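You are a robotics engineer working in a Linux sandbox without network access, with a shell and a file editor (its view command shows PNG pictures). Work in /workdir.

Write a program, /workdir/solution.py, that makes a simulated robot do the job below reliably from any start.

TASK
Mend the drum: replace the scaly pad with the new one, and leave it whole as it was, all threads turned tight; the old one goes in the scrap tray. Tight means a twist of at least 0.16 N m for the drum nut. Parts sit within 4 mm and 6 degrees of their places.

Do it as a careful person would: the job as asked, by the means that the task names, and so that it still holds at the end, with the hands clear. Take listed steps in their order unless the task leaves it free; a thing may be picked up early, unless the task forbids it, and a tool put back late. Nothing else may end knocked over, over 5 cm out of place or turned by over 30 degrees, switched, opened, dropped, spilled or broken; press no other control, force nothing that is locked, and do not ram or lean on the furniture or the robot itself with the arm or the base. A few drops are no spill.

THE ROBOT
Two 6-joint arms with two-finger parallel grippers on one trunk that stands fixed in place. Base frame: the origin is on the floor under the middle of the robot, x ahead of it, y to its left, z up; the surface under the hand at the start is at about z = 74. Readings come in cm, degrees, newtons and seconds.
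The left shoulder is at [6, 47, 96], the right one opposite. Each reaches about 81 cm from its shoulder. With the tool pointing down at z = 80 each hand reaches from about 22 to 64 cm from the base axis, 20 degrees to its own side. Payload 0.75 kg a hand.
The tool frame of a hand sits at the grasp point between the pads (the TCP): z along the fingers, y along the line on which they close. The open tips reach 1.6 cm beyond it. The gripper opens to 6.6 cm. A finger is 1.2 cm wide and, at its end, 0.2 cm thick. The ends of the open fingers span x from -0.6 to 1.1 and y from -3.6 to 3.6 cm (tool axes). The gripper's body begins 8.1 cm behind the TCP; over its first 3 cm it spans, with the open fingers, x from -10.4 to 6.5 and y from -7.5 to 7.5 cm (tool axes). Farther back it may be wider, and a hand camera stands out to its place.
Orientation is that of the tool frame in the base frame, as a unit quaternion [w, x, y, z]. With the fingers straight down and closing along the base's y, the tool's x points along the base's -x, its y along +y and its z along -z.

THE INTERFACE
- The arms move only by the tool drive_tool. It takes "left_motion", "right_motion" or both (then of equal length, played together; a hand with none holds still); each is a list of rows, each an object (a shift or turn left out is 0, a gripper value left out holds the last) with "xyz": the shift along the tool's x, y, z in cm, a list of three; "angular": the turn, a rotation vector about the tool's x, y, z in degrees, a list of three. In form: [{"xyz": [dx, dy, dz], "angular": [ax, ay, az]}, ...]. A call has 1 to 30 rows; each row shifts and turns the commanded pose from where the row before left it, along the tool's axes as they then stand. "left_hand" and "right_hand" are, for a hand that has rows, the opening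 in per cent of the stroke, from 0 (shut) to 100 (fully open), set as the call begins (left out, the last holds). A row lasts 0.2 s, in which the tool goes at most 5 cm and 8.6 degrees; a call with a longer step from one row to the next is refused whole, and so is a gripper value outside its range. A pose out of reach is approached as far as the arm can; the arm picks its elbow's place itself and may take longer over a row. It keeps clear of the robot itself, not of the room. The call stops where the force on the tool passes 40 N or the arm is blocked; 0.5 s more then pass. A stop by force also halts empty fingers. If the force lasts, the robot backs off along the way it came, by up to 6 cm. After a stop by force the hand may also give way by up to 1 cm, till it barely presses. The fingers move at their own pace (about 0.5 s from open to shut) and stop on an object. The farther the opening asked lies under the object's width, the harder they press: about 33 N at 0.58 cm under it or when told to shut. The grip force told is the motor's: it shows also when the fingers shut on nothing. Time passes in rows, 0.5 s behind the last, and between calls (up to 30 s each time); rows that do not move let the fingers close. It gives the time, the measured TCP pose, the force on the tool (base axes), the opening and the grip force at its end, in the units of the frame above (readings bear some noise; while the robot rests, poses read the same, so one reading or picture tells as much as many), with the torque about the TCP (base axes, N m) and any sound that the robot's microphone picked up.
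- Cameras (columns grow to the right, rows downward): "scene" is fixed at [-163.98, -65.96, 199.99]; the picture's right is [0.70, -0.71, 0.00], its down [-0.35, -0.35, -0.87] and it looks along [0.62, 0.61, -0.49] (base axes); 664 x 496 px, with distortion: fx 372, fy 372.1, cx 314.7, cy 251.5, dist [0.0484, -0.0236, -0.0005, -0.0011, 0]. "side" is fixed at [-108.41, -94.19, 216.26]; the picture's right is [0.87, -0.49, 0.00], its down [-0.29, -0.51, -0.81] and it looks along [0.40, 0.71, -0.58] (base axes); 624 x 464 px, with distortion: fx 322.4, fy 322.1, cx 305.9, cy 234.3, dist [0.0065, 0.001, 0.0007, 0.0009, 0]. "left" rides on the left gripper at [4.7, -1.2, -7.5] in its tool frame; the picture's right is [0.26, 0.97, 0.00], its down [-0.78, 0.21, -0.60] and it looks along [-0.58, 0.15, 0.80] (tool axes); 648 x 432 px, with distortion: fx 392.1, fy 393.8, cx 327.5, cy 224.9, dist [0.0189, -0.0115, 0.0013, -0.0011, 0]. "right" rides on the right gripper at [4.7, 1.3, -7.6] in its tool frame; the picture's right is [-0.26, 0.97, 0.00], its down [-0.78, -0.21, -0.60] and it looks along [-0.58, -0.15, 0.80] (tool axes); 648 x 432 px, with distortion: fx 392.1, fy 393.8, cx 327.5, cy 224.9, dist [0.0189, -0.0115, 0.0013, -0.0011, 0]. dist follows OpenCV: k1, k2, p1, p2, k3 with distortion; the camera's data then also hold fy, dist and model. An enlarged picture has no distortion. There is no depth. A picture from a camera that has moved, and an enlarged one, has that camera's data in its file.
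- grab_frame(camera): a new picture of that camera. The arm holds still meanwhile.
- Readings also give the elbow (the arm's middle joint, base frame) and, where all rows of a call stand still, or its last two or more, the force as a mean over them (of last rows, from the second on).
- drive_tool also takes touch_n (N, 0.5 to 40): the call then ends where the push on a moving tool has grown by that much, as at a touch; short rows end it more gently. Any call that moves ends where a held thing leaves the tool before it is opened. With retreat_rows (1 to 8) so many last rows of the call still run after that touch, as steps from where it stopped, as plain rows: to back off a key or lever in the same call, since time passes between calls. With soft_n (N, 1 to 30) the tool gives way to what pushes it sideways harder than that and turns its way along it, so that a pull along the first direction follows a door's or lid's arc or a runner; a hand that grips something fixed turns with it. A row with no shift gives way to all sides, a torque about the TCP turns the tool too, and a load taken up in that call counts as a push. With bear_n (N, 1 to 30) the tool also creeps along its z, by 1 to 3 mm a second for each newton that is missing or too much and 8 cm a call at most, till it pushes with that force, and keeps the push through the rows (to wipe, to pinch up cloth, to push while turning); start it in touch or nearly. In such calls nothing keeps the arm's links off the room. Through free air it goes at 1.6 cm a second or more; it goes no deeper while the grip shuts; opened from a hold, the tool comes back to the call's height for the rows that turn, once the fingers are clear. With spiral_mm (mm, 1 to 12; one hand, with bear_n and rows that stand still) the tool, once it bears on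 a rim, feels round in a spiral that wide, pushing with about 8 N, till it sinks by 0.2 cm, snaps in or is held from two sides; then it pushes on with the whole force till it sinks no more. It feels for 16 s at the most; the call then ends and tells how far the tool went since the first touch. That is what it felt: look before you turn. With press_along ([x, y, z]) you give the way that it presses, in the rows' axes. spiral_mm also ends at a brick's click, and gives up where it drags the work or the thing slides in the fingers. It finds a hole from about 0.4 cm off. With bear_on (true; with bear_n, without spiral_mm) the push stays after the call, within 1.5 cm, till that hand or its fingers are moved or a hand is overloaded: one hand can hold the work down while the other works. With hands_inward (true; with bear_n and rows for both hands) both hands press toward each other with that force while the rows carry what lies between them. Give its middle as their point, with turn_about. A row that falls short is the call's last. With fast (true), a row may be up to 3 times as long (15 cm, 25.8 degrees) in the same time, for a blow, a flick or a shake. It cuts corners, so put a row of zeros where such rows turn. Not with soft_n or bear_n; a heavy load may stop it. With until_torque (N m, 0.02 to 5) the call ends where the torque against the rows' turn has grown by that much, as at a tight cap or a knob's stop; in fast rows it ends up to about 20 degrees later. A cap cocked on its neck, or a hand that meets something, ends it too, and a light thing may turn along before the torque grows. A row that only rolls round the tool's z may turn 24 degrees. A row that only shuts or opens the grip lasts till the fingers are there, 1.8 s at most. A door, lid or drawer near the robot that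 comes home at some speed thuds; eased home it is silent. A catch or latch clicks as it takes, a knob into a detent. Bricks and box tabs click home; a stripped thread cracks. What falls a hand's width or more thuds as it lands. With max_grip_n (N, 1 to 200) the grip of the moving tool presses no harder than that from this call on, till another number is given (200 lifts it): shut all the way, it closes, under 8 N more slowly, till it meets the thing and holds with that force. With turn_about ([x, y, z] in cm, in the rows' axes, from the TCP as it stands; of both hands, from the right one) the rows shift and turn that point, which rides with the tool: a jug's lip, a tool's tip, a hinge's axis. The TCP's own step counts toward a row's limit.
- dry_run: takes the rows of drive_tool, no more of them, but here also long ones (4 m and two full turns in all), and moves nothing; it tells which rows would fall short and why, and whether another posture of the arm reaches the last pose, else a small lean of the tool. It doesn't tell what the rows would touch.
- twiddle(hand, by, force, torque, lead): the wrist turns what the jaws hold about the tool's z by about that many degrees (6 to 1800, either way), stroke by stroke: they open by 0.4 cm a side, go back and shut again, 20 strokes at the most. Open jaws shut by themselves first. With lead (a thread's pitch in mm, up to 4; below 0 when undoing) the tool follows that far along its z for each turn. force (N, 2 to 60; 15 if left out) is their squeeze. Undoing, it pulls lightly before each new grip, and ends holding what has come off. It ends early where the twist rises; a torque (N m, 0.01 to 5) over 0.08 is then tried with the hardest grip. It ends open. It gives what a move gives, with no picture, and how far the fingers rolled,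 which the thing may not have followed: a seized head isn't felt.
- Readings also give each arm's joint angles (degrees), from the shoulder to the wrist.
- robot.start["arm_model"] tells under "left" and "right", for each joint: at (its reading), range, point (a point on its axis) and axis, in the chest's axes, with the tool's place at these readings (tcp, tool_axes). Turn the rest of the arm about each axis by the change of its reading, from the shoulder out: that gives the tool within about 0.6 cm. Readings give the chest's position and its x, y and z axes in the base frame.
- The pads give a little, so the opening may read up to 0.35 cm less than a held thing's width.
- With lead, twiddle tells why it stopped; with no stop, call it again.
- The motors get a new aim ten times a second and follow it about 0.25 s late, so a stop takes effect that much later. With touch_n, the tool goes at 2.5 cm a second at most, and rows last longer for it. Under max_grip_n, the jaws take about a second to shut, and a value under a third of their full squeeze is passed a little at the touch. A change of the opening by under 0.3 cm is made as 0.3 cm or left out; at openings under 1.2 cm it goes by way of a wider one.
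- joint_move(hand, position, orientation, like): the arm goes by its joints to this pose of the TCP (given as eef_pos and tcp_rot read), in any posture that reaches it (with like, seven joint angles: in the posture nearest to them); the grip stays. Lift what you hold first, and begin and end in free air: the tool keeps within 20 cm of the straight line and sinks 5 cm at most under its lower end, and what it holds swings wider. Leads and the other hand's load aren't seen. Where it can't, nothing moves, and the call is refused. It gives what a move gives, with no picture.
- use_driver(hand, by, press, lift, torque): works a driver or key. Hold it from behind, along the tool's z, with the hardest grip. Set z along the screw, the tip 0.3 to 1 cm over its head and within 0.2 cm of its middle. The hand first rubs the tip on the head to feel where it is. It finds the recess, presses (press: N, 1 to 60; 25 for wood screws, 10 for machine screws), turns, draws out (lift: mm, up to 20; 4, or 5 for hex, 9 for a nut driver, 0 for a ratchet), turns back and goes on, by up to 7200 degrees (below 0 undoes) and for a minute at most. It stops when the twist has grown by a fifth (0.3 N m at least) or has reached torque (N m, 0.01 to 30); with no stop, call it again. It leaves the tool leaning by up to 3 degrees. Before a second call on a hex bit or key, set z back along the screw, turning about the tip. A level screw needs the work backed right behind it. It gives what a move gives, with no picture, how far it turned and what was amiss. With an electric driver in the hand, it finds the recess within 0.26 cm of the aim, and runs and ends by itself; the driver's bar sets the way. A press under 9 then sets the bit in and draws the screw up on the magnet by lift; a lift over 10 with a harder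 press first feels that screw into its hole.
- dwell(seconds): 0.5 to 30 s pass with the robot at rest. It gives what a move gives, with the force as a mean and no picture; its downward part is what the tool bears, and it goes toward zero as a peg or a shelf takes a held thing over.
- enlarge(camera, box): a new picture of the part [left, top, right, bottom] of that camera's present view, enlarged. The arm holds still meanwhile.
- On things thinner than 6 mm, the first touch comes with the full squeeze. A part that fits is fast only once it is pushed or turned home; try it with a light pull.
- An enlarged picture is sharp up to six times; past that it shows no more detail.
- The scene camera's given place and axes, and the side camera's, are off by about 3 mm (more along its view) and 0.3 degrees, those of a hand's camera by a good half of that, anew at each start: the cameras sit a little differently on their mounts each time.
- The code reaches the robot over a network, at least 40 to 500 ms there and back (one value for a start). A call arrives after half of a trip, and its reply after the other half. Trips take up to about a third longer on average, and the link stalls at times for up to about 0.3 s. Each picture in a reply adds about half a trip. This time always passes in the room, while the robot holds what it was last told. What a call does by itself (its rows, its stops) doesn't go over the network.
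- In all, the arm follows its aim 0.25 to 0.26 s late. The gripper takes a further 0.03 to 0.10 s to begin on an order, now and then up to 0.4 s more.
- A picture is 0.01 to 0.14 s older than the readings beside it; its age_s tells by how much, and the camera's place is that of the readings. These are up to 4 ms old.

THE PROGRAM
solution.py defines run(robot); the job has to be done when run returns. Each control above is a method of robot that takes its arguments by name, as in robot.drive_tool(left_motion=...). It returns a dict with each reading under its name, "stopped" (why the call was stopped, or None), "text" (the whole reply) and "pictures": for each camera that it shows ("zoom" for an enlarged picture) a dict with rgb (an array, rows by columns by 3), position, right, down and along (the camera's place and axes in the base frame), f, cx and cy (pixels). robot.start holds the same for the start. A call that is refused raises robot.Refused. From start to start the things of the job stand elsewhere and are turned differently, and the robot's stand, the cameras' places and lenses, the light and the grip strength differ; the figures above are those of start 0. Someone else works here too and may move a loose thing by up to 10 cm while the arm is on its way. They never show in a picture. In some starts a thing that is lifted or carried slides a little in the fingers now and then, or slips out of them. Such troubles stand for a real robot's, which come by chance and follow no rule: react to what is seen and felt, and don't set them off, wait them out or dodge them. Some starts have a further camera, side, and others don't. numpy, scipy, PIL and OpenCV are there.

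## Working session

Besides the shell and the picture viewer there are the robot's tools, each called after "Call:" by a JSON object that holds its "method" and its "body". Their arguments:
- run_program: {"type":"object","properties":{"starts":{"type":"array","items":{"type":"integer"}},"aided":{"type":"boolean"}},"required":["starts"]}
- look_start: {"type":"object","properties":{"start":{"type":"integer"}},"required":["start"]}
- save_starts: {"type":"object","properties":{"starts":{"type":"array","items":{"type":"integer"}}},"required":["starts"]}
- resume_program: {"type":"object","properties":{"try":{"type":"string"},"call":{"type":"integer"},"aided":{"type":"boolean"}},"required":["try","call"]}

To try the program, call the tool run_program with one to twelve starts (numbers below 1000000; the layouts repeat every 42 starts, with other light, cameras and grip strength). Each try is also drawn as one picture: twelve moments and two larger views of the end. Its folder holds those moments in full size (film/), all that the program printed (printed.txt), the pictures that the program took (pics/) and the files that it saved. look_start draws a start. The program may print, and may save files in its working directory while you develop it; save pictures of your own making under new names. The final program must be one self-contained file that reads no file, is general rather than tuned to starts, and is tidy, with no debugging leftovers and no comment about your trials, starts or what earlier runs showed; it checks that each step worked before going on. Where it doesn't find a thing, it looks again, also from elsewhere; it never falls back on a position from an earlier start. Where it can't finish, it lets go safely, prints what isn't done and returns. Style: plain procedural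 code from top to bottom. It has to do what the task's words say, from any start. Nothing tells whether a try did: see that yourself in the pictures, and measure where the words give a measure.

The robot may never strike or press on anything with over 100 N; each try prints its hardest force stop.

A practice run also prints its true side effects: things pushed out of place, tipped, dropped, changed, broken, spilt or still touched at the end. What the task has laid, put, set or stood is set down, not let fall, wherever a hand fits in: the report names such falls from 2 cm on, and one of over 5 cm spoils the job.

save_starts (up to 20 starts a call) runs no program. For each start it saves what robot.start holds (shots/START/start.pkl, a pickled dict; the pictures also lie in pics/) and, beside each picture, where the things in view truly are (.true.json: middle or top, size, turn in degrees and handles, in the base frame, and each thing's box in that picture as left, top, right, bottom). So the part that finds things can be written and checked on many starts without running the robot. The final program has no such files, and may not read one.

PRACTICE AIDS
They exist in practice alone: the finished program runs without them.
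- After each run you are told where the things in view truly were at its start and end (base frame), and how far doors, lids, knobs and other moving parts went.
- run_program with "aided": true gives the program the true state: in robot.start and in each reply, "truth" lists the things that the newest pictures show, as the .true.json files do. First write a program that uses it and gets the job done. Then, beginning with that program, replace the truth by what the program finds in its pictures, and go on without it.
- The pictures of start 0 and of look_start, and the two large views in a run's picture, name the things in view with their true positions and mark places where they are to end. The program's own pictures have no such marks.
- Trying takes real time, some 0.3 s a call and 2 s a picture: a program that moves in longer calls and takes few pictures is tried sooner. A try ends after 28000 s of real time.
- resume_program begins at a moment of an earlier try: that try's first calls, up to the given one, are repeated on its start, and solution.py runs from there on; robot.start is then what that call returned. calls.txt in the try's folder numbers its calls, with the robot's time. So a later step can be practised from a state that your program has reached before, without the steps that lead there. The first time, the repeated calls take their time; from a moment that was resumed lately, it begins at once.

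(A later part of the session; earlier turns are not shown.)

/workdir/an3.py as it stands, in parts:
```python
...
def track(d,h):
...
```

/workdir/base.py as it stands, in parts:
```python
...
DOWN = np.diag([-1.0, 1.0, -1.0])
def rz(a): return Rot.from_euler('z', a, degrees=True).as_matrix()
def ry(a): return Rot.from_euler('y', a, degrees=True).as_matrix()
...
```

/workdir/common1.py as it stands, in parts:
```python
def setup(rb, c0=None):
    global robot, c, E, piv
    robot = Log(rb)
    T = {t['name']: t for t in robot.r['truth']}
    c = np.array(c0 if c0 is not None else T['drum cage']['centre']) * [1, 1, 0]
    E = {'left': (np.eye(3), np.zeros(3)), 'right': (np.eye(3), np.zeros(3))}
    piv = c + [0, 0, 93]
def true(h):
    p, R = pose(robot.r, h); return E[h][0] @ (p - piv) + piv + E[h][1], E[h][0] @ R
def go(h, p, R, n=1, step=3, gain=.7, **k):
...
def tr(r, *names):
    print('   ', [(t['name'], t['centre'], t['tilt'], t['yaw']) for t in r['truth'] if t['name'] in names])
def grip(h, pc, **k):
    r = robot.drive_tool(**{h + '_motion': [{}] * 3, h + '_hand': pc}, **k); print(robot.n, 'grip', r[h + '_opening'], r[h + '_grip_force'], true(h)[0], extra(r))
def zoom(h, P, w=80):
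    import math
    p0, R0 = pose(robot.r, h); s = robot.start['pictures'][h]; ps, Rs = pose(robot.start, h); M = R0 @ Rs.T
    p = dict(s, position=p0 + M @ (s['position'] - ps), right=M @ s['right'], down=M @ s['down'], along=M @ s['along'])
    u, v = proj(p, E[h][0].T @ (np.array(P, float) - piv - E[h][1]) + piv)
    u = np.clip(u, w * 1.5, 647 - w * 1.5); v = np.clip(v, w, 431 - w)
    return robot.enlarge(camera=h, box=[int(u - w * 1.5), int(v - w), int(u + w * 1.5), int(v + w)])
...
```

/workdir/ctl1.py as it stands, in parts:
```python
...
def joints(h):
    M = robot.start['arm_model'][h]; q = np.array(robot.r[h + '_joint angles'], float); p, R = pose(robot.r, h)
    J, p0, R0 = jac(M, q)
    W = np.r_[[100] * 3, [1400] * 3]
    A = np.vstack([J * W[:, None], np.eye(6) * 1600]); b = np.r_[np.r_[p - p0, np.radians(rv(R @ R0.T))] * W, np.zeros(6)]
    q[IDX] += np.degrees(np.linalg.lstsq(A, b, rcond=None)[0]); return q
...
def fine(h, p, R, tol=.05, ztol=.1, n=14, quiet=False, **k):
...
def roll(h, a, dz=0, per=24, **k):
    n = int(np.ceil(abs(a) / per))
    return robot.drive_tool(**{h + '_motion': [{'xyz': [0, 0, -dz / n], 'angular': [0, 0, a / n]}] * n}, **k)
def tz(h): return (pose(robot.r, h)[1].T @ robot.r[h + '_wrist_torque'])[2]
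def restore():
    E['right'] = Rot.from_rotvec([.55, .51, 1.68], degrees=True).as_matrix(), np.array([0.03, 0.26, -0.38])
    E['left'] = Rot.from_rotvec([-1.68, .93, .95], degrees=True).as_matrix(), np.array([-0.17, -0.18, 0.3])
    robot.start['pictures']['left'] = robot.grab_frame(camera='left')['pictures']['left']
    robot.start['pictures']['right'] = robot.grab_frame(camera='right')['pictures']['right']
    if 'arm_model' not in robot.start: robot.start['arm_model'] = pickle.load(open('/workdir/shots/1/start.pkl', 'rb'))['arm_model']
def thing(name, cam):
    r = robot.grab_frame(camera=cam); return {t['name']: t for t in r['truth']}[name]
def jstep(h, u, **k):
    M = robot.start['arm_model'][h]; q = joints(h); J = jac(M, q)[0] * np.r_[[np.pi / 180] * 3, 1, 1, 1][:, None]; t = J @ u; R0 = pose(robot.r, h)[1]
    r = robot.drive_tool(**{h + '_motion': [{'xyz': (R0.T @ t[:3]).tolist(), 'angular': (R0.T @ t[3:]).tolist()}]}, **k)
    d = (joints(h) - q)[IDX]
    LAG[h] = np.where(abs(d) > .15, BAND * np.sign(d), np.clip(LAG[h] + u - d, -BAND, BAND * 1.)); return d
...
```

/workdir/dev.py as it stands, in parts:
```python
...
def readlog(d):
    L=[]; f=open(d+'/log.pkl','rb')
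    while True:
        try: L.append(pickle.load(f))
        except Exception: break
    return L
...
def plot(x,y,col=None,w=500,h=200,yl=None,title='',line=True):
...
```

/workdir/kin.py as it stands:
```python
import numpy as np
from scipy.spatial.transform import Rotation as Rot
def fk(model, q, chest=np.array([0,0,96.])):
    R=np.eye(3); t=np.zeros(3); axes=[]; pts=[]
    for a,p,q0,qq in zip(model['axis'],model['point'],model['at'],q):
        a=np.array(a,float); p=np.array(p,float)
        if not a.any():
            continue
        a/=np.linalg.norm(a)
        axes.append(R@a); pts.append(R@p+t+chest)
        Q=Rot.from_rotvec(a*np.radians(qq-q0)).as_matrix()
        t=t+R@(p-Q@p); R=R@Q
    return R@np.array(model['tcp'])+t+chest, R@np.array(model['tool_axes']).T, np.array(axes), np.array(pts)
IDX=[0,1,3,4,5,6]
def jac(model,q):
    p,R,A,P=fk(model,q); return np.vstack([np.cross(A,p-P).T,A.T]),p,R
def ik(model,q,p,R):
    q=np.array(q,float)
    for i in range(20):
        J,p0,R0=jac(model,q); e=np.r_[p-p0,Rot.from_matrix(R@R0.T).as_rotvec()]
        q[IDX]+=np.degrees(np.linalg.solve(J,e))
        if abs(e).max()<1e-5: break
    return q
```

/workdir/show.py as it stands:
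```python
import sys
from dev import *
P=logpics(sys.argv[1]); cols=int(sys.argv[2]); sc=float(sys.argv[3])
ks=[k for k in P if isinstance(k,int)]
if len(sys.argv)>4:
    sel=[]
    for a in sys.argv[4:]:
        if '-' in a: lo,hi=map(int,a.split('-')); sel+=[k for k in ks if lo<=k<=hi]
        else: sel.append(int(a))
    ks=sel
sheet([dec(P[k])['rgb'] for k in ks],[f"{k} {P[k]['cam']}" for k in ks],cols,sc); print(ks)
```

Call:
{"method": "resume_program", "body": {"try": "016_start1", "call": 384, "aided": true}}

```text
start 1: the program ran to its end; ended at 673 s after 227 calls; force stops 0; side effects: dr wheel is still touched; picture: runs/017_start1/film.png
truly, at the start (base frame, cm): new pad middle [35.4, 11.8, 81.2], turned -90.0 degrees; end wheel middle [36.5, -6.0, 90.0], turned -90.0 degrees; thrust collar middle [36.5, -6.0, 91.9], turned -90.0 degrees; drum nut middle [36.5, -6.0, 93.1], turned -90.0 degrees; axle bush middle [36.5, -6.0, 95.0], turned -90.0 degrees; scaly pad middle [36.5, -6.0, 83.4], turned -90.0 degrees; scrap top [36.0, -32.5, 75.6], turned -90.0 degrees; drum cage middle [36.5, -6.0, 85.5], turned -90.0 degrees; drum kit board middle [32.0, -6.0, 75.5], turned -90.0 degrees; scrap tray middle [36.0, -32.5, 76.9], turned -90.0 degrees
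truly, at the end (base frame, cm): new pad middle [36.5, -6.2, 83.4], turned -84.0 degrees; end wheel middle [36.4, -6.2, 96.2], turned -95.0 degrees; scaly pad middle [36.3, -33.1, 81.6], turned -118.0 degrees; drum cage middle [36.5, -6.1, 85.5], turned -89.0 degrees; drum kit board middle [32.0, -6.0, 75.5], turned -90.0 degrees; scrap tray middle [36.0, -32.5, 76.9], turned -90.0 degrees
[36.5, -6.0, 97.9], 'size': [13.3, 13.3, 2.8], 'yaw': -90.0, 'tilt': 1, 'foot_top_z': [96.3, 99.5]} [36.52 -6.04  2.02]
(0, 0) 47 dive True [ 0.08  0.08 -1.36] -0.03 -0.01 -0.05 -0.40 -0.90 -1.36 -1.2
    [('end wheel', [36.7, -6.0, 96.5], 2, -90.0), ('drum cage', [36.5, -6.0, 85.5], 0, -89.0)]
56 dive True [-0.09 -0.09  1.37] -0.08 -0.03 0.07 0.09 0.19 0.52 1.22 1.37 -2.2
(0.15, 0) 67 dive True [-0.1  -0.01 -1.38] 0.01 0.00 -0.24 -0.56 -0.79 -1.38 -1.4
    [('end wheel', [36.5, -6.1, 96.1], 3, -91.0), ('drum cage', [36.5, -6.0, 85.5], 0, -89.0)]
76 dive True [ 0.02 -0.07  1.37] 0.02 0.03 0.01 0.03 0.50 0.89 1.00 1.37 -1.2
(0.3, 0) 93 dive True [-0.06 -0.17 -1.38] -0.24 -0.54 -1.38 -2.6
    [('end wheel', [36.8, -6.1, 96.2], 2, -91.0), ('drum cage', [36.5, -6.0, 85.5], 0, -89.0)]
102 dive True [0.09 0.06 1.94] 0.02 0.03 0.04 0.08 0.70 0.86 1.11 1.94 1.3
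(-0.15, 0) 113 dive True [ 0.1   0.08 -1.26] -0.01 -0.35 -0.45 -0.88 -1.26 1.5
    [('end wheel', [36.4, -5.9, 96.3], 2, -91.0), ('drum cage', [36.5, -6.0, 85.5], 0, -89.0)]
123 dive True [-0.12 -0.19  1.86] -0.03 -0.04 -0.03 -0.01 0.38 0.42 0.80 1.17 1.86 0.8
(-0.3, 0) 131 dive True [-0.02  0.14 -1.21] 0.02 -0.09 -0.66 -0.96 -1.21 0.4
    [('end wheel', [36.2, -5.9, 96.2], 2, -91.0), ('drum cage', [36.5, -6.0, 85.5], 0, -89.0)]
140 dive True [ 0.02 -0.06  1.33] 0.08 0.08 0.10 0.11 0.14 0.72 1.10 1.33 -1.0
(0, 0.15) 145 dive True [ 0.01  0.04 -1.24] -0.08 -0.55 -0.83 -1.24 -0.8
    [('end wheel', [36.5, -5.9, 96.2], 2, -91.0), ('drum cage', [36.5, -6.0, 85.5], 0, -89.0)]
154 dive True [ 0.04 -0.09  1.61] -0.09 0.02 0.07 0.08 0.44 0.54 1.14 1.61 0.5
(0, 0.3) 166 dive True [ 0.23  0.37 -1.29] -0.38 -0.67 -0.98 -1.16 -1.17 -1.19 -1.19 -1.20 -1.29 14.5
    [('end wheel', [36.7, -5.4, 96.1], 10, -93.0), ('drum cage', [36.5, -6.0, 85.5], 0, -89.0)]
177 dive False [-0.16 -0.4  -0.02] -0.02 -0.02 -0.02 -0.01 -0.00 0.02 -0.34 -0.33 -0.21 -2.5
(0, -0.15) 193 dive False [ 0.27  0.17 -1.14] 0.04 -0.00 -0.24 -0.25 -0.63 -0.96 -1.08 -1.10 -1.12 -1.13 -1.14 6.3
    [('end wheel', [36.6, -6.2, 96.3], 12, -94.0), ('drum cage', [36.5, -6.0, 85.5], 0, -89.0)]
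204 dive True [-0.2  -0.3   1.59] -0.12 -0.22 -0.20 -0.20 0.23 0.24 1.01 1.18 1.30 1.59 -3.0
(0, -0.3) 218 dive True [ 0.06  0.31 -1.21] -0.14 -0.61 -1.04 -1.13 -1.14 -1.18 -1.19 -1.20 -1.21 14.4
    [('end wheel', [36.4, -6.2, 96.3], 11, -95.0), ('drum cage', [36.5, -6.0, 85.5], 0, -89.0)]
227 dive False [-0.01 -0.05 -0.05] -0.01 -0.02 -0.01 -0.02 -0.06 -0.06 -0.03 1.8
```

```bash
cd /workdir && cat runs/017_start1/printed.txt | cut -c1-170; python show.py runs/017_start1 5 .45 3-400
```

```text
3 grip 3.64 0.5 [41.45 -2.99 88.81] []
5 fine left [40.37 -1.12 91.68] 1.93/3.50 0.09/1.37 0.19/0.60 [-1.59  0.09 -0.06]
6 left [38.42  1.89 99.94] err [ 0.01 -0.27  0.72] 0 [2.9, -4.8, 0.4] 3.6 0.0
    [('new pad', [36.5, -6.1, 83.4], 0, -84.0), ('drum cage', [36.5, -6.0, 85.5], 0, -89.0)]
8 ["left hand out of reach, approached as far as the arm can: row 4 (row 4: the arm can't take that pose from this posture; short by 0.5 cm and 1.0 degrees)"]
8 left [32.34  4.72 95.67] err [ 2.3  -0.63  1.69] 0 [1.6, -3.8, -0.4] 6.6 0.1
9 right [ 36.11  -5.9  100.92] err [-0.39  0.11 -0.08] 0 [-4.9, -5.1, -1.7] 3.92 0.1
12 right [ 36.31 -57.89 100.24] err [-0.12  0.46 -0.62] 0 [-2.2, 1.4, -1.2] 3.92 0.1
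13 right [ 37.77 -58.81  83.38] err [ 1.3  -0.49  0.54] 0 [1.5, 0.5, 1.4] 3.92 0.1
16 fine right [ 36.39 -58.34  79.3 ] 1.35/-4.04 0.60/0.21 0.06/0.05 [-0.22  0.02 -0.01]
18 fine right [ 36.37 -58.4   76.85] 0.09/-2.45 0.11/-0.16 0.09/-0.00 [ 0.2  -0.18 -0.  ]
19 grip 2.24 32.8 [ 36.37 -58.4   76.84] []
21 right [ 36.01 -58.36 100.18] err [-0.43 -0.01 -0.68] 0 [-0.7, 0.6, -3.3] 2.24 33.0
22 right [ 36.21  -6.39 101.08] err [-0.29 -0.39 -0.42] 0 [-4.3, -5.1, -3.4] 2.24 33.1
24 fine right [36.52 -6.04 99.92] 0.48/-1.08 0.19/-0.31 0.05/0.08 [ 0.57 -0.21  0.14]
{'name': 'end wheel', 'centre': [36.5, -6.0, 97.9], 'size': [13.3, 13.3, 2.8], 'yaw': -90.0, 'tilt': 1, 'foot_top_z': [96.3, 99.5]} [36.52 -6.04  2.02]
(0, 0) 47 dive True [ 0.08  0.08 -1.36] -0.03 -0.01 -0.05 -0.40 -0.90 -1.36 -1.2
    [('end wheel', [36.7, -6.0, 96.5], 2, -90.0), ('drum cage', [36.5, -6.0, 85.5], 0, -89.0)]
56 dive True [-0.09 -0.09  1.37] -0.08 -0.03 0.07 0.09 0.19 0.52 1.22 1.37 -2.2
(0.15, 0) 67 dive True [-0.1  -0.01 -1.38] 0.01 0.00 -0.24 -0.56 -0.79 -1.38 -1.4
    [('end wheel', [36.5, -6.1, 96.1], 3, -91.0), ('drum cage', [36.5, -6.0, 85.5], 0, -89.0)]
76 dive True [ 0.02 -0.07  1.37] 0.02 0.03 0.01 0.03 0.50 0.89 1.00 1.37 -1.2
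(0.3, 0) 93 dive True [-0.06 -0.17 -1.38] -0.24 -0.54 -1.38 -2.6
    [('end wheel', [36.8, -6.1, 96.2], 2, -91.0), ('drum cage', [36.5, -6.0, 85.5], 0, -89.0)]
102 dive True [0.09 0.06 1.94] 0.02 0.03 0.04 0.08 0.70 0.86 1.11 1.94 1.3
(-0.15, 0) 113 dive True [ 0.1   0.08 -1.26] -0.01 -0.35 -0.45 -0.88 -1.26 1.5
    [('end wheel', [36.4, -5.9, 96.3], 2, -91.0), ('drum cage', [36.5, -6.0, 85.5], 0, -89.0)]
123 dive True [-0.12 -0.19  1.86] -0.03 -0.04 -0.03 -0.01 0.38 0.42 0.80 1.17 1.86 0.8
(-0.3, 0) 131 dive True [-0.02  0.14 -1.21] 0.02 -0.09 -0.66 -0.96 -1.21 0.4
    [('end wheel', [36.2, -5.9, 96.2], 2, -91.0), ('drum cage', [36.5, -6.0, 85.5], 0, -89.0)]
140 dive True [ 0.02 -0.06  1.33] 0.08 0.08 0.10 0.11 0.14 0.72 1.10 1.33 -1.0
(0, 0.15) 145 dive True [ 0.01  0.04 -1.24] -0.08 -0.55 -0.83 -1.24 -0.8
    [('end wheel', [36.5, -5.9, 96.2], 2, -91.0), ('drum cage', [36.5, -6.0, 85.5], 0, -89.0)]
154 dive True [ 0.04 -0.09  1.61] -0.09 0.02 0.07 0.08 0.44 0.54 1.14 1.61 0.5
(0, 0.3) 166 dive True [ 0.23  0.37 -1.29] -0.38 -0.67 -0.98 -1.16 -1.17 -1.19 -1.19 -1.20 -1.29 14.5
    [('end wheel', [36.7, -5.4, 96.1], 10, -93.0), ('drum cage', [36.5, -6.0, 85.5], 0, -89.0)]
177 dive False [-0.16 -0.4  -0.02] -0.02 -0.02 -0.02 -0.01 -0.00 0.02 -0.34 -0.33 -0.21 -2.5
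(0, -0.15) 193 dive False [ 0.27  0.17 -1.14] 0.04 -0.00 -0.24 -0.25 -0.63 -0.96 -1.08 -1.10 -1.12 -1.13 -1.14 6.3
    [('end wheel', [36.6, -6.2, 96.3], 12, -94.0), ('drum cage', [36.5, -6.0, 85.5], 0, -89.0)]
204 dive True [-0.2  -0.3   1.59] -0.12 -0.22 -0.20 -0.20 0.23 0.24 1.01 1.18 1.30 1.59 -3.0
(0, -0.3) 218 dive True [ 0.06  0.31 -1.21] -0.14 -0.61 -1.04 -1.13 -1.14 -1.18 -1.19 -1.20 -1.21 14.4
    [('end wheel', [36.4, -6.2, 96.3], 11, -95.0), ('drum cage', [36.5, -6.0, 85.5], 0, -89.0)]
227 dive False [-0.01 -0.05 -0.05] -0.01 -0.02 -0.01 -0.02 -0.06 -0.06 -0.03 1.8
[7, 10, 11, 14, 20, 25, 26, 27, 48, 68, 94, 114, 132, 146, 167, 194, 219]
```

View /workdir/tmp/m.png

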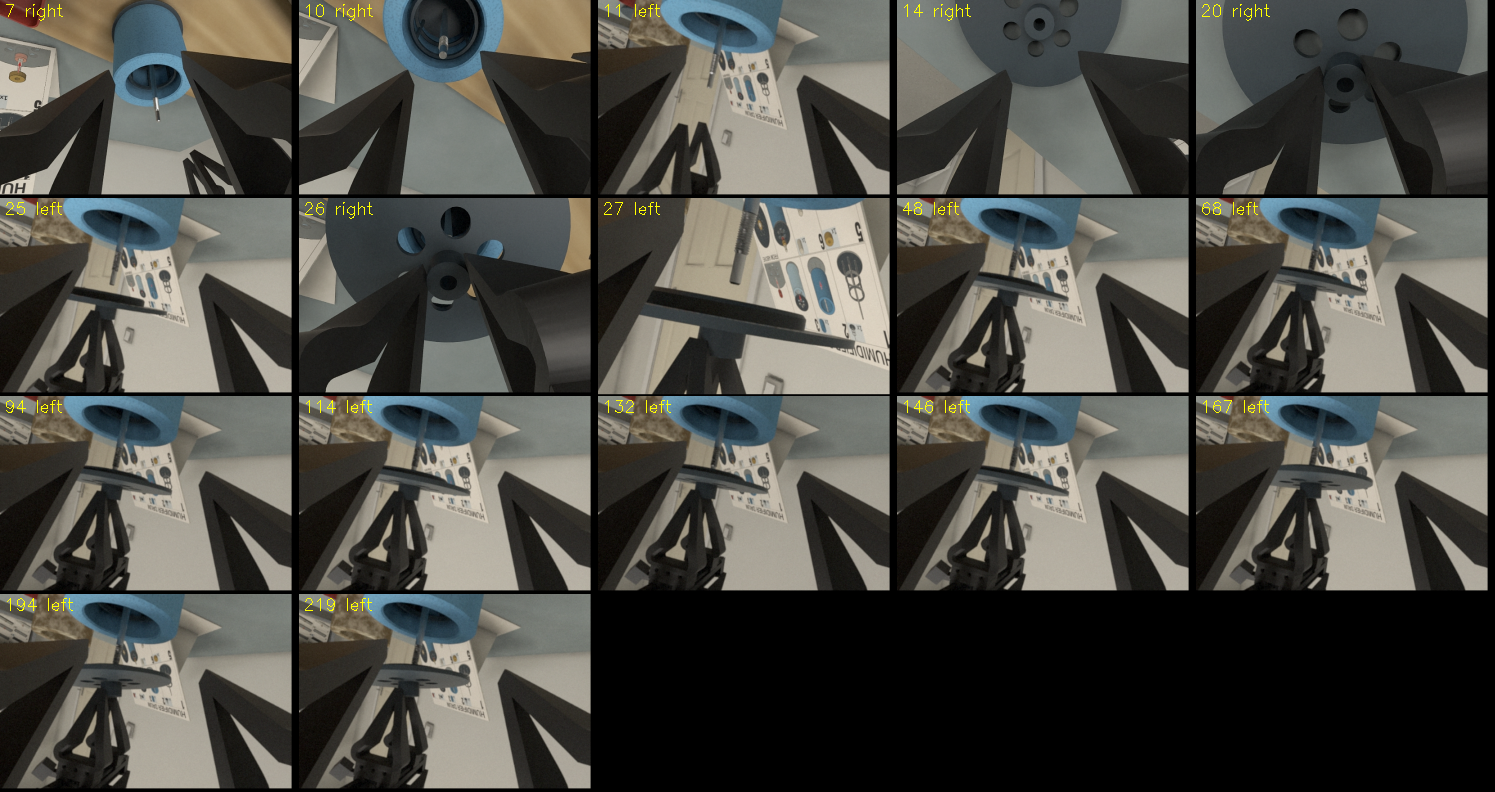

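```bash
cd /workdir && cat >> ctl1.py <<'E'
def dive(h, depth, step=.3, over=.9):
    M = robot.start['arm_model'][h]; s = -np.sign(jac(M, joints(h))[0][2, 1]); p0 = true(h)[0]; u = np.zeros(6); u[1] = s * step * np.sign(depth); slack = -1.8; log = []
    while (p0[2] - true(h)[0][2]) * np.sign(depth) < abs(depth) and slack < over:
        d = jstep(h, u)[1] * np.sign(u[1]); slack += step - d; log.append('%.2f' % (true(h)[0][2] - p0[2]))
        if d > .15: slack = max(slack, 0)
    ok = slack < over
    print(robot.n, 'dive', ok, true(h)[0] - p0, ' '.join(log), robot.r[h + '_ft_force'][2]); return ok
def undive(h, z):
    M = robot.start['arm_model'][h]; s = np.sign(jac(M, joints(h))[0][2, 1]); u = np.zeros(6); u[1] = s
    jstep(h, 1.3 * u)
    for i in range(12):
        if true(h)[0][2] > z - .15: break
        jstep(h, .4 * u)
E
cat > exp1.py <<'E'
def run(rb):
    setup(rb, [36.5, -6, 0]); restore(); h = 'right'; R = rz(53) @ ry(-1) @ DOWN
    fine(h, [36.52, -6.04, 98.6], R); t = thing('end wheel', 'left'); G = true(h)[0] + c - t['centre']; print(t, G)
    for o in [(0, 0), (.15, 0), (.3, 0), (-.15, 0), (-.3, 0), (0, .15), (0, .3), (0, -.15), (0, -.3)]:
        fine(h, G + [o[0], o[1], 96.6], R, .04, .15, quiet=True); print(o, end=' '); dive(h, 1.); tr(robot.grab_frame(camera='left'), 'end wheel', 'drum cage'); undive(h, G[2] + 96.7)
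E
cat base.py kin.py vis0.py common1.py ctl1.py exp1.py > solution.py
```

```text
(no output)
```

Call:
{"method": "resume_program", "body": {"try": "017_start1", "call": 411, "aided": true}}

```text
start 1: the program ran to its end; ended at 676 s after 202 calls; force stops 0; side effects: dr wheel is still touched; picture: runs/018_start1/film.png
truly, at the start (base frame, cm): new pad middle [35.4, 11.8, 81.2], turned -90.0 degrees; end wheel middle [36.5, -6.0, 90.0], turned -90.0 degrees; thrust collar middle [36.5, -6.0, 91.9], turned -90.0 degrees; drum nut middle [36.5, -6.0, 93.1], turned -90.0 degrees; axle bush middle [36.5, -6.0, 95.0], turned -90.0 degrees; scaly pad middle [36.5, -6.0, 83.4], turned -90.0 degrees; scrap top [36.0, -32.5, 75.6], turned -90.0 degrees; drum cage middle [36.5, -6.0, 85.5], turned -90.0 degrees; drum kit board middle [32.0, -6.0, 75.5], turned -90.0 degrees; scrap tray middle [36.0, -32.5, 76.9], turned -90.0 degrees
truly, at the end (base frame, cm): new pad middle [36.5, -6.1, 83.4], turned -84.0 degrees; end wheel middle [36.5, -6.4, 96.9], turned -92.0 degrees; scaly pad middle [36.3, -33.1, 81.6], turned -118.0 degrees; drum cage middle [36.5, -6.0, 85.5], turned -89.0 degrees; drum kit board middle [32.0, -6.0, 75.5], turned -90.0 degrees; scrap tray middle [36.0, -32.5, 76.9], turned -90.0 degrees
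4 fine right [36.51 -6.08 98.61] 0.00/-1.30 0.10/0.75 0.04/-0.01 [ 0.45 -0.   -0.  ]
{'name': 'end wheel', 'centre': [36.5, -6.0, 96.6], 'size': [13.3, 13.3, 2.8], 'yaw': -90.0, 'tilt': 0, 'foot_top_z': [95.2, 98.1]} [36.51 -6.08  2.01]
(0, 0) 14 dive True [ 0.03 -0.04 -1.18] -0.14 -0.19 -0.19 -0.20 -0.20 -0.54 -0.61 -0.96 -1.18 0.9
    [('end wheel', [36.5, -6.1, 95.4], 1, -90.0), ('drum cage', [36.5, -6.0, 85.5], 0, -89.0)]
(0.15, 0) 34 dive True [ 0.02  0.01 -1.28] -0.31 -0.44 -0.83 -0.88 -1.28 0.1
    [('end wheel', [36.7, -6.1, 95.4], 1, -91.0), ('drum cage', [36.5, -6.0, 85.5], 0, -89.0)]
(0.3, 0) 62 dive False [ 0.04  0.18 -0.46] 0.01 -0.03 -0.26 -0.46 -0.46 -0.46 -0.46 -0.46 11.7
    [('end wheel', [36.9, -6.0, 96.2], 1, -91.0), ('drum cage', [36.5, -6.0, 85.5], 0, -89.0)]
(-0.15, 0) 89 dive True [-0.01  0.02 -1.05] 0.00 -0.01 -0.37 -0.48 -0.74 -1.05 -0.3
    [('end wheel', [36.5, -5.9, 95.6], 1, -91.0), ('drum cage', [36.5, -6.0, 85.5], 0, -89.0)]
(-0.3, 0) 108 dive True [ 0.16  0.03 -1.39] -0.11 -0.17 -0.21 -0.22 -0.41 -0.43 -0.58 -0.58 -0.58 -1.39 -0.1
    [('end wheel', [36.3, -6.0, 95.3], 1, -91.0), ('drum cage', [36.5, -6.0, 85.5], 0, -89.0)]
(0, 0.15) 124 dive True [-0.    0.02 -1.08] -0.19 -0.44 -0.86 -1.08 -3.6
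    [('end wheel', [36.5, -5.9, 95.5], 1, -92.0), ('drum cage', [36.5, -6.0, 85.5], 0, -89.0)]
(0, 0.3) 142 dive False [ 0.17  0.22 -0.34] -0.01 -0.35 -0.36 -0.36 -0.34 -0.34 9.2
    [('end wheel', [36.7, -5.6, 96.2], 1, -92.0), ('drum cage', [36.5, -6.0, 85.5], 0, -89.0)]
(0, -0.15) 163 dive True [ 0.07  0.18 -1.33] 0.03 0.05 0.08 0.17 0.16 -0.03 -0.25 -0.64 -0.85 -1.33 -0.8
    [('end wheel', [36.5, -6.1, 95.4], 2, -92.0), ('drum cage', [36.5, -6.0, 85.5], 0, -89.0)]
(0, -0.3) 194 dive False [ 0.01  0.02 -0.36] 0.01 -0.12 -0.34 -0.34 -0.34 -0.34 -0.35 -0.36 -0.35 -0.36 -0.36 14.1
    [('end wheel', [36.5, -6.4, 96.2], 1, -92.0), ('drum cage', [36.5, -5.9, 85.5], 0, -89.0)]
```

```bash
cd /workdir && head -8 runs/018_start1/printed.txt | cut -c1-170
```

```text
4 fine right [36.51 -6.08 98.61] 0.00/-1.30 0.10/0.75 0.04/-0.01 [ 0.45 -0.   -0.  ]
{'name': 'end wheel', 'centre': [36.5, -6.0, 96.6], 'size': [13.3, 13.3, 2.8], 'yaw': -90.0, 'tilt': 0, 'foot_top_z': [95.2, 98.1]} [36.51 -6.08  2.01]
(0, 0) 14 dive True [ 0.03 -0.04 -1.18] -0.14 -0.19 -0.19 -0.20 -0.20 -0.54 -0.61 -0.96 -1.18 0.9
    [('end wheel', [36.5, -6.1, 95.4], 1, -90.0), ('drum cage', [36.5, -6.0, 85.5], 0, -89.0)]
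(0.15, 0) 34 dive True [ 0.02  0.01 -1.28] -0.31 -0.44 -0.83 -0.88 -1.28 0.1
    [('end wheel', [36.7, -6.1, 95.4], 1, -91.0), ('drum cage', [36.5, -6.0, 85.5], 0, -89.0)]
(0.3, 0) 62 dive False [ 0.04  0.18 -0.46] 0.01 -0.03 -0.26 -0.46 -0.46 -0.46 -0.46 -0.46 11.7
    [('end wheel', [36.9, -6.0, 96.2], 1, -91.0), ('drum cage', [36.5, -6.0, 85.5], 0, -89.0)]
```

```bash
cd /workdir && cat > an6.py <<'E'
from an3 import *
C=[]
for d,h in (('010_start2','right'),('010_start3','left'),('018_start1','right')):
    L=readlog('runs/'+d); M=L[0][3]['arm_model'][h]; o=track('runs/'+d,h); o=o[1:50] if d<'018' else o
    rr={n:r for n,_,_,r in L}; tau=[]
    for n,e,m,q in o:
        r=rr[n]; J=jac(M,r[h+'_joint angles'])[0]; tau.append(J.T@np.r_[np.array(r[h+'_ft_force'])/100,r[h+'_wrist_torque']])
    tau=np.array(tau); e=np.array([a[1] for a in o]); m=np.array([a[2] for a in o])
    C.append(np.vstack([plot(e[:,j],tau[:,j],[(255,0,0) if v>.08 else (0,0,255) if v<-.08 else (0,0,0) for v in m[:,j]],title=d+' j%d'%j,line=False) for j in range(6)]))
Image.fromarray(np.hstack(C)).save('tmp/m.png')
E
python an6.py
```

```text
(no output)
```

View /workdir/tmp/m.png

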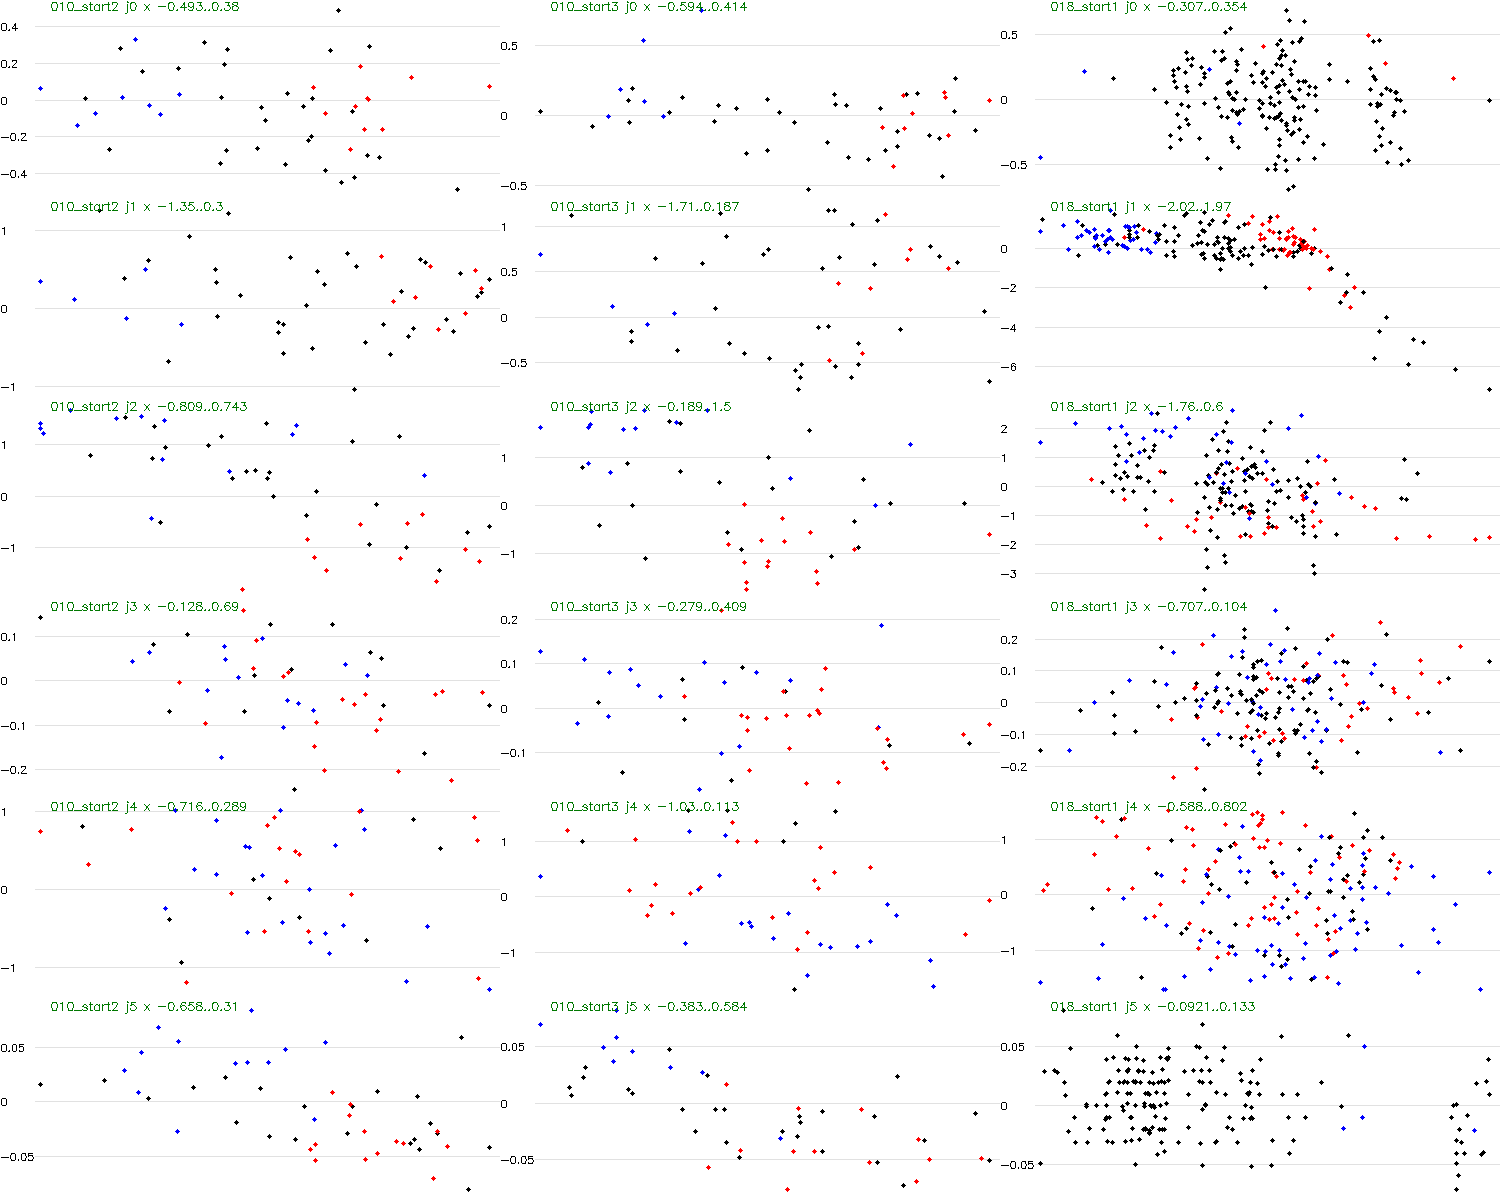

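```bash
cd /workdir && cat >> ctl1.py <<'E'
def push(h):
    r = robot.r; J = jac(robot.start['arm_model'][h], r[h + '_joint angles'])[0][:, 1]
    return J @ np.r_[r[h + '_ft_force'], np.array(r[h + '_wrist_torque']) * 100] / J[2]
def dive(h, depth, step=.3, lim=4):
    M = robot.start['arm_model'][h]; s = -np.sign(jac(M, joints(h))[0][2, 1]); p0 = true(h)[0]; u = np.zeros(6); u[1] = s * step; log = []
    for i in range(25):
        if p0[2] - true(h)[0][2] > depth or push(h) > lim: break
        jstep(h, u); log.append('%.2f/%.0f' % (true(h)[0][2] - p0[2], push(h)))
    ok = p0[2] - true(h)[0][2] > depth
    print(robot.n, 'dive', ok, true(h)[0] - p0, ' '.join(log[-7:])); return ok
E
cat > exp1.py <<'E'
def pick(h, P, R, pc):
    go(h, [P[0], P[1], 99], R); go(h, P + 6 * Z, R, **{h + '_hand': pc}); robot.grab_frame(camera=h); fine(h, P + 2.5 * Z, R, .1, .3, quiet=True); fine(h, P, R, .1, .15); grip(h, 0, max_grip_n=200); robot.grab_frame(camera=h)
    go(h, P + 6 * Z, R); go(h, [P[0], P[1], 101], R); robot.grab_frame(camera=h)
def run(rb):
    setup(rb, [36.5, -6, 0]); restore(); h = 'right'; R = rz(53) @ DOWN
    for z in (96, 94.5, 93, 92.4): fine(h, [36.51, -6.08, z], R, .1, .3, n=3)
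    dive(h, 1); tr(robot.grab_frame(camera='left'), 'end wheel', 'drum cage', 'new pad'); grip(h, 60); fine(h, c + 95 * Z, R, .2, .5, n=2); go(h, c + 100 * Z, R); tr(robot.grab_frame(camera=h), 'end wheel', 'drum cage', 'new pad')
    for name, P, half, seat in (('thrust collar', [23.5, -35, 77.0], .5, 91.9), ('drum nut', [23.5, -28, 76.9], .7, 93.9)):
        pick(h, np.array(P), R, 65); go(h, c + 101 * Z, R); fine(h, c + 100 * Z, R); robot.grab_frame(camera=h)
        fine(h, c + 98.3 * Z, R); robot.grab_frame(camera=h); t = thing(name, 'left'); G = true(h)[0] + c - t['centre']; print(t, G); zoom('left', c + 96 * Z, 50)
        fine(h, G + (95.6 + half + .4) * Z, R, .04, .15); dive(h, 1.); tr(robot.grab_frame(camera='left'), name, 'drum cage')
        for z in np.arange(94.6, seat + .3, -1.1): fine(h, G + z * Z, R, .1, .3, n=3)
        dive(h, 2); tr(robot.grab_frame(camera='left'), name, 'drum cage')
        if name == 'drum nut': break
        grip(h, 60); fine(h, c + 96 * Z, R, .2, .5, n=2); go(h, c + 100 * Z, R); tr(robot.grab_frame(camera=h), name)
    for k in range(6):
        roll(h, 25); print(tz(h), push(h), true(h)[0], end=''); tr(robot.grab_frame(camera='left'), name, 'drum cage')
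E
cat base.py kin.py vis0.py common1.py ctl1.py exp1.py > solution.py
```

```text
(no output)
```

Call:
{"method": "resume_program", "body": {"try": "018_start1", "call": 425, "aided": true}}

```text
start 1: the program crashed; ended at 589 s after 78 calls; force stops 0; side effects: none; picture: runs/019_start1/film.png
truly, at the start (base frame, cm): new pad middle [35.4, 11.8, 81.2], turned -90.0 degrees; end wheel middle [36.5, -6.0, 90.0], turned -90.0 degrees; thrust collar middle [36.5, -6.0, 91.9], turned -90.0 degrees; drum nut middle [36.5, -6.0, 93.1], turned -90.0 degrees; axle bush middle [36.5, -6.0, 95.0], turned -90.0 degrees; scaly pad middle [36.5, -6.0, 83.4], turned -90.0 degrees; scrap top [36.0, -32.5, 75.6], turned -90.0 degrees; drum cage middle [36.5, -6.0, 85.5], turned -90.0 degrees; drum kit board middle [32.0, -6.0, 75.5], turned -90.0 degrees; scrap tray middle [36.0, -32.5, 76.9], turned -90.0 degrees
truly, at the end (base frame, cm): new pad middle [36.5, -6.1, 83.4], turned -84.0 degrees; end wheel middle [36.6, -6.1, 90.0], turned -91.0 degrees; scaly pad middle [36.3, -33.1, 81.6], turned -118.0 degrees; drum cage middle [36.5, -6.0, 85.5], turned -89.0 degrees; drum kit board middle [32.0, -6.0, 75.5], turned -90.0 degrees; scrap tray middle [36.0, -32.5, 76.9], turned -90.0 degrees
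row 1: the arm would meet the robot's body; short by 0.6 cm and 0.0 degrees)"]
41 ["right hand out of reach, approached as far as the arm can: row 1 (row 1: the arm would meet the robot's body; short by 0.6 cm and 0.0 degrees)"]
42 ["right hand out of reach, approached as far as the arm can: row 1 (row 1: the arm would meet the robot's body; short by 0.5 cm and 0.0 degrees)"]
43 ["right hand out of reach, approached as far as the arm can: row 1 (row 1: the arm would meet the robot's body; short by 0.6 cm and 0.0 degrees)"]
44 ["right hand out of reach, approached as far as the arm can: row 1 (row 1: the arm would meet the robot's body; short by 0.6 cm and 0.0 degrees)"]
45 ["right hand out of reach, approached as far as the arm can: row 1 (row 1: the arm would meet the robot's body; short by 0.6 cm and 0.0 degrees)"]
45 fine right [ 23.42 -34.94  78.83] 0.11/-2.28 0.11/-1.83 0.11/-1.83 0.11/-1.83 0.11/-1.83 0.12/-1.83 0.12/-1.83 0.12/-1.83 0.12/-1.83 0.12/-1.83 0.12/-1.83 0.12/-1.83 0.12/-1.83 0.12/-1.83 0.12/-1.83 [ 0.26 -0.62 -0.22]
46 grip 0.0 25.6 [ 23.5  -34.89  78.81] []
48 right [ 23.09 -35.3   82.57] err [-0.41 -0.29 -0.43] 0 [-0.6, -0.6, -2.4] 0.0 25.4
49 right [ 23.35 -35.25 100.7 ] err [-0.15 -0.25 -0.3 ] 0 [-0.1, -0.3, -2.9] 0.0 25.5
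51 right [ 36.55  -6.09 101.65] err [ 0.04 -0.08  0.65] 0 [-4.3, -5.4, -2.7] 0.0 26.0
62 fine right [36.48 -5.97 99.94] 0.08/-1.65 0.31/-0.58 0.17/-0.05 0.06/-0.04 0.25/0.01 0.16/-0.11 0.08/-0.11 0.14/-0.04 0.16/0.05 0.07/0.06 0.12/0.07 0.03/0.06 [0.07 0.31 0.29]
76 fine right [36.52 -6.03 98.38] 0.05/-1.64 0.07/-0.14 0.06/-0.09 0.07/-0.02 0.06/-0.02 0.07/0.14 0.08/0.10 0.08/0.11 0.14/0.06 0.06/-0.14 0.25/0.19 0.11/-0.34 0.03/0.11 0.03/-0.08 [0.28 0.41 0.24]
Traceback (most recent call last):
  File "solution.py", line 267, in run
    fine(h, c + 98.3 * Z, R); robot.grab_frame(camera=h); t = thing(name, 'left'); G = true(h)[0] + c - t['centre']; print(t, G); zoom('left', c + 96 * Z, 50)
                                                              ~~~~~^^^^^^^^^^^^^^
  File "solution.py", line 222, in thing
    r = robot.grab_frame(camera=cam); return {t['name']: t for t in r['truth']}[name]
                                             ~~~~~~~~~~~~~~~~~~~~~~~~~~~~~~~~~~^^^^^^
KeyError: 'thrust collar'
```

```bash
cd /workdir && head -42 runs/019_start1/printed.txt | cut -c1-170; python show.py runs/019_start1 5 .45 3-400
```

```text
3 fine right [36.45 -6.1  95.95] 0.04/-1.39 0.06/0.05 [ 0.78 -0.11 -0.01]
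5 fine right [36.48 -6.05 94.51] 0.07/-1.45 0.05/-0.48 0.05/-0.01 [ 0.27 -0.1  -0.01]
8 fine right [36.39 -6.24 92.2 ] 0.07/-1.51 0.05/-0.53 0.06/0.90 0.20/0.80 [ 1.24 -0.53 -0.11]
9 fine right [36.53 -6.16 92.64] 0.20/0.20 0.08/-0.24 [ 0.63  0.2  -0.12]
18 dive False [-0.02  0.14 -0.76] 0.05/-2 0.05/-0 -0.05/-2 -0.14/-0 -0.54/-1 -0.57/-0 -0.76/5
    [('new pad', [36.5, -6.1, 83.4], 0, -84.0), ('end wheel', [36.6, -6.1, 89.9], 0, -91.0), ('drum cage', [36.5, -6.0, 85.5], 0, -89.0)]
20 grip 3.92 0.1 [36.5  -6.01 91.95] []
22 fine right [36.55 -5.97 94.88] 0.05/3.05 0.17/1.00 0.05/0.12 [ 0.22  0.25 -0.12]
23 right [36.4  -6.08 99.88] err [-0.1  -0.08 -0.12] 0 [0.0, -0.4, -2.4] 3.92 0.2
    [('new pad', [36.5, -6.1, 83.4], 0, -84.0), ('end wheel', [36.6, -6.1, 90.0], 0, -91.0), ('drum cage', [36.5, -6.0, 85.5], 0, -89.0)]
25 right [ 23.65 -34.95  99.36] err [0.15 0.05 0.36] 0 [1.9, 2.6, 1.1] 3.92 0.0
26 right [ 23.69 -34.79  83.8 ] err [0.19 0.21 0.8 ] 0 [1.6, -0.4, 2.7] 4.32 0.0
28 ["right hand out of reach, approached as far as the arm can: row 7 (row 7: the arm would meet the robot's body; short by 0.3 cm and 0.0 degrees)"]
32 ["right hand out of reach, approached as far as the arm can: row 2 (row 2: the arm would meet the robot's body; short by 0.6 cm and 0.0 degrees)"]
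33 ["right hand out of reach, approached as far as the arm can: row 1 (row 1: the arm would meet the robot's body; short by 0.4 cm and 0.0 degrees)"]
34 ["right hand out of reach, approached as far as the arm can: row 1 (row 1: the arm would meet the robot's body; short by 0.7 cm and 0.0 degrees)"]
35 ["right hand out of reach, approached as far as the arm can: row 1 (row 1: the arm would meet the robot's body; short by 0.6 cm and 0.0 degrees)"]
36 ["right hand out of reach, approached as far as the arm can: row 1 (row 1: the arm would meet the robot's body; short by 0.5 cm and 0.0 degrees)"]
37 ["right hand out of reach, approached as far as the arm can: row 1 (row 1: the arm would meet the robot's body; short by 0.6 cm and 0.0 degrees)"]
38 ["right hand out of reach, approached as far as the arm can: row 1 (row 1: the arm would meet the robot's body; short by 0.6 cm and 0.0 degrees)"]
39 ["right hand out of reach, approached as far as the arm can: row 1 (row 1: the arm would meet the robot's body; short by 0.6 cm and 0.0 degrees)"]
40 ["right hand out of reach, approached as far as the arm can: row 1 (row 1: the arm would meet the robot's body; short by 0.6 cm and 0.0 degrees)"]
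41 ["right hand out of reach, approached as far as the arm can: row 1 (row 1: the arm would meet the robot's body; short by 0.6 cm and 0.0 degrees)"]
42 ["right hand out of reach, approached as far as the arm can: row 1 (row 1: the arm would meet the robot's body; short by 0.5 cm and 0.0 degrees)"]
43 ["right hand out of reach, approached as far as the arm can: row 1 (row 1: the arm would meet the robot's body; short by 0.6 cm and 0.0 degrees)"]
44 ["right hand out of reach, approached as far as the arm can: row 1 (row 1: the arm would meet the robot's body; short by 0.6 cm and 0.0 degrees)"]
45 ["right hand out of reach, approached as far as the arm can: row 1 (row 1: the arm would meet the robot's body; short by 0.6 cm and 0.0 degrees)"]
45 fine right [ 23.42 -34.94  78.83] 0.11/-2.28 0.11/-1.83 0.11/-1.83 0.11/-1.83 0.11/-1.83 0.12/-1.83 0.12/-1.83 0.12/-1.83 0.12/-1.83 0.12/-1.83 0.12/-1.83 0.12/-1.83 0
46 grip 0.0 25.6 [ 23.5  -34.89  78.81] []
48 right [ 23.09 -35.3   82.57] err [-0.41 -0.29 -0.43] 0 [-0.6, -0.6, -2.4] 0.0 25.4
49 right [ 23.35 -35.25 100.7 ] err [-0.15 -0.25 -0.3 ] 0 [-0.1, -0.3, -2.9] 0.0 25.5
51 right [ 36.55  -6.09 101.65] err [ 0.04 -0.08  0.65] 0 [-4.3, -5.4, -2.7] 0.0 26.0
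62 fine right [36.48 -5.97 99.94] 0.08/-1.65 0.31/-0.58 0.17/-0.05 0.06/-0.04 0.25/0.01 0.16/-0.11 0.08/-0.11 0.14/-0.04 0.16/0.05 0.07/0.06 0.12/0.07 0.03/0.06 [0.07 0.3
76 fine right [36.52 -6.03 98.38] 0.05/-1.64 0.07/-0.14 0.06/-0.09 0.07/-0.02 0.06/-0.02 0.07/0.14 0.08/0.10 0.08/0.11 0.14/0.06 0.06/-0.14 0.25/0.19 0.11/-0.34 0.03/0.11
Traceback (most recent call last):
  File "solution.py", line 267, in run
    fine(h, c + 98.3 * Z, R); robot.grab_frame(camera=h); t = thing(name, 'left'); G = true(h)[0] + c - t['centre']; print(t, G); zoom('left', c + 96 * Z, 50)
                                                              ~~~~~^^^^^^^^^^^^^^
[19, 24, 27, 47, 50, 63, 77, 78]
```

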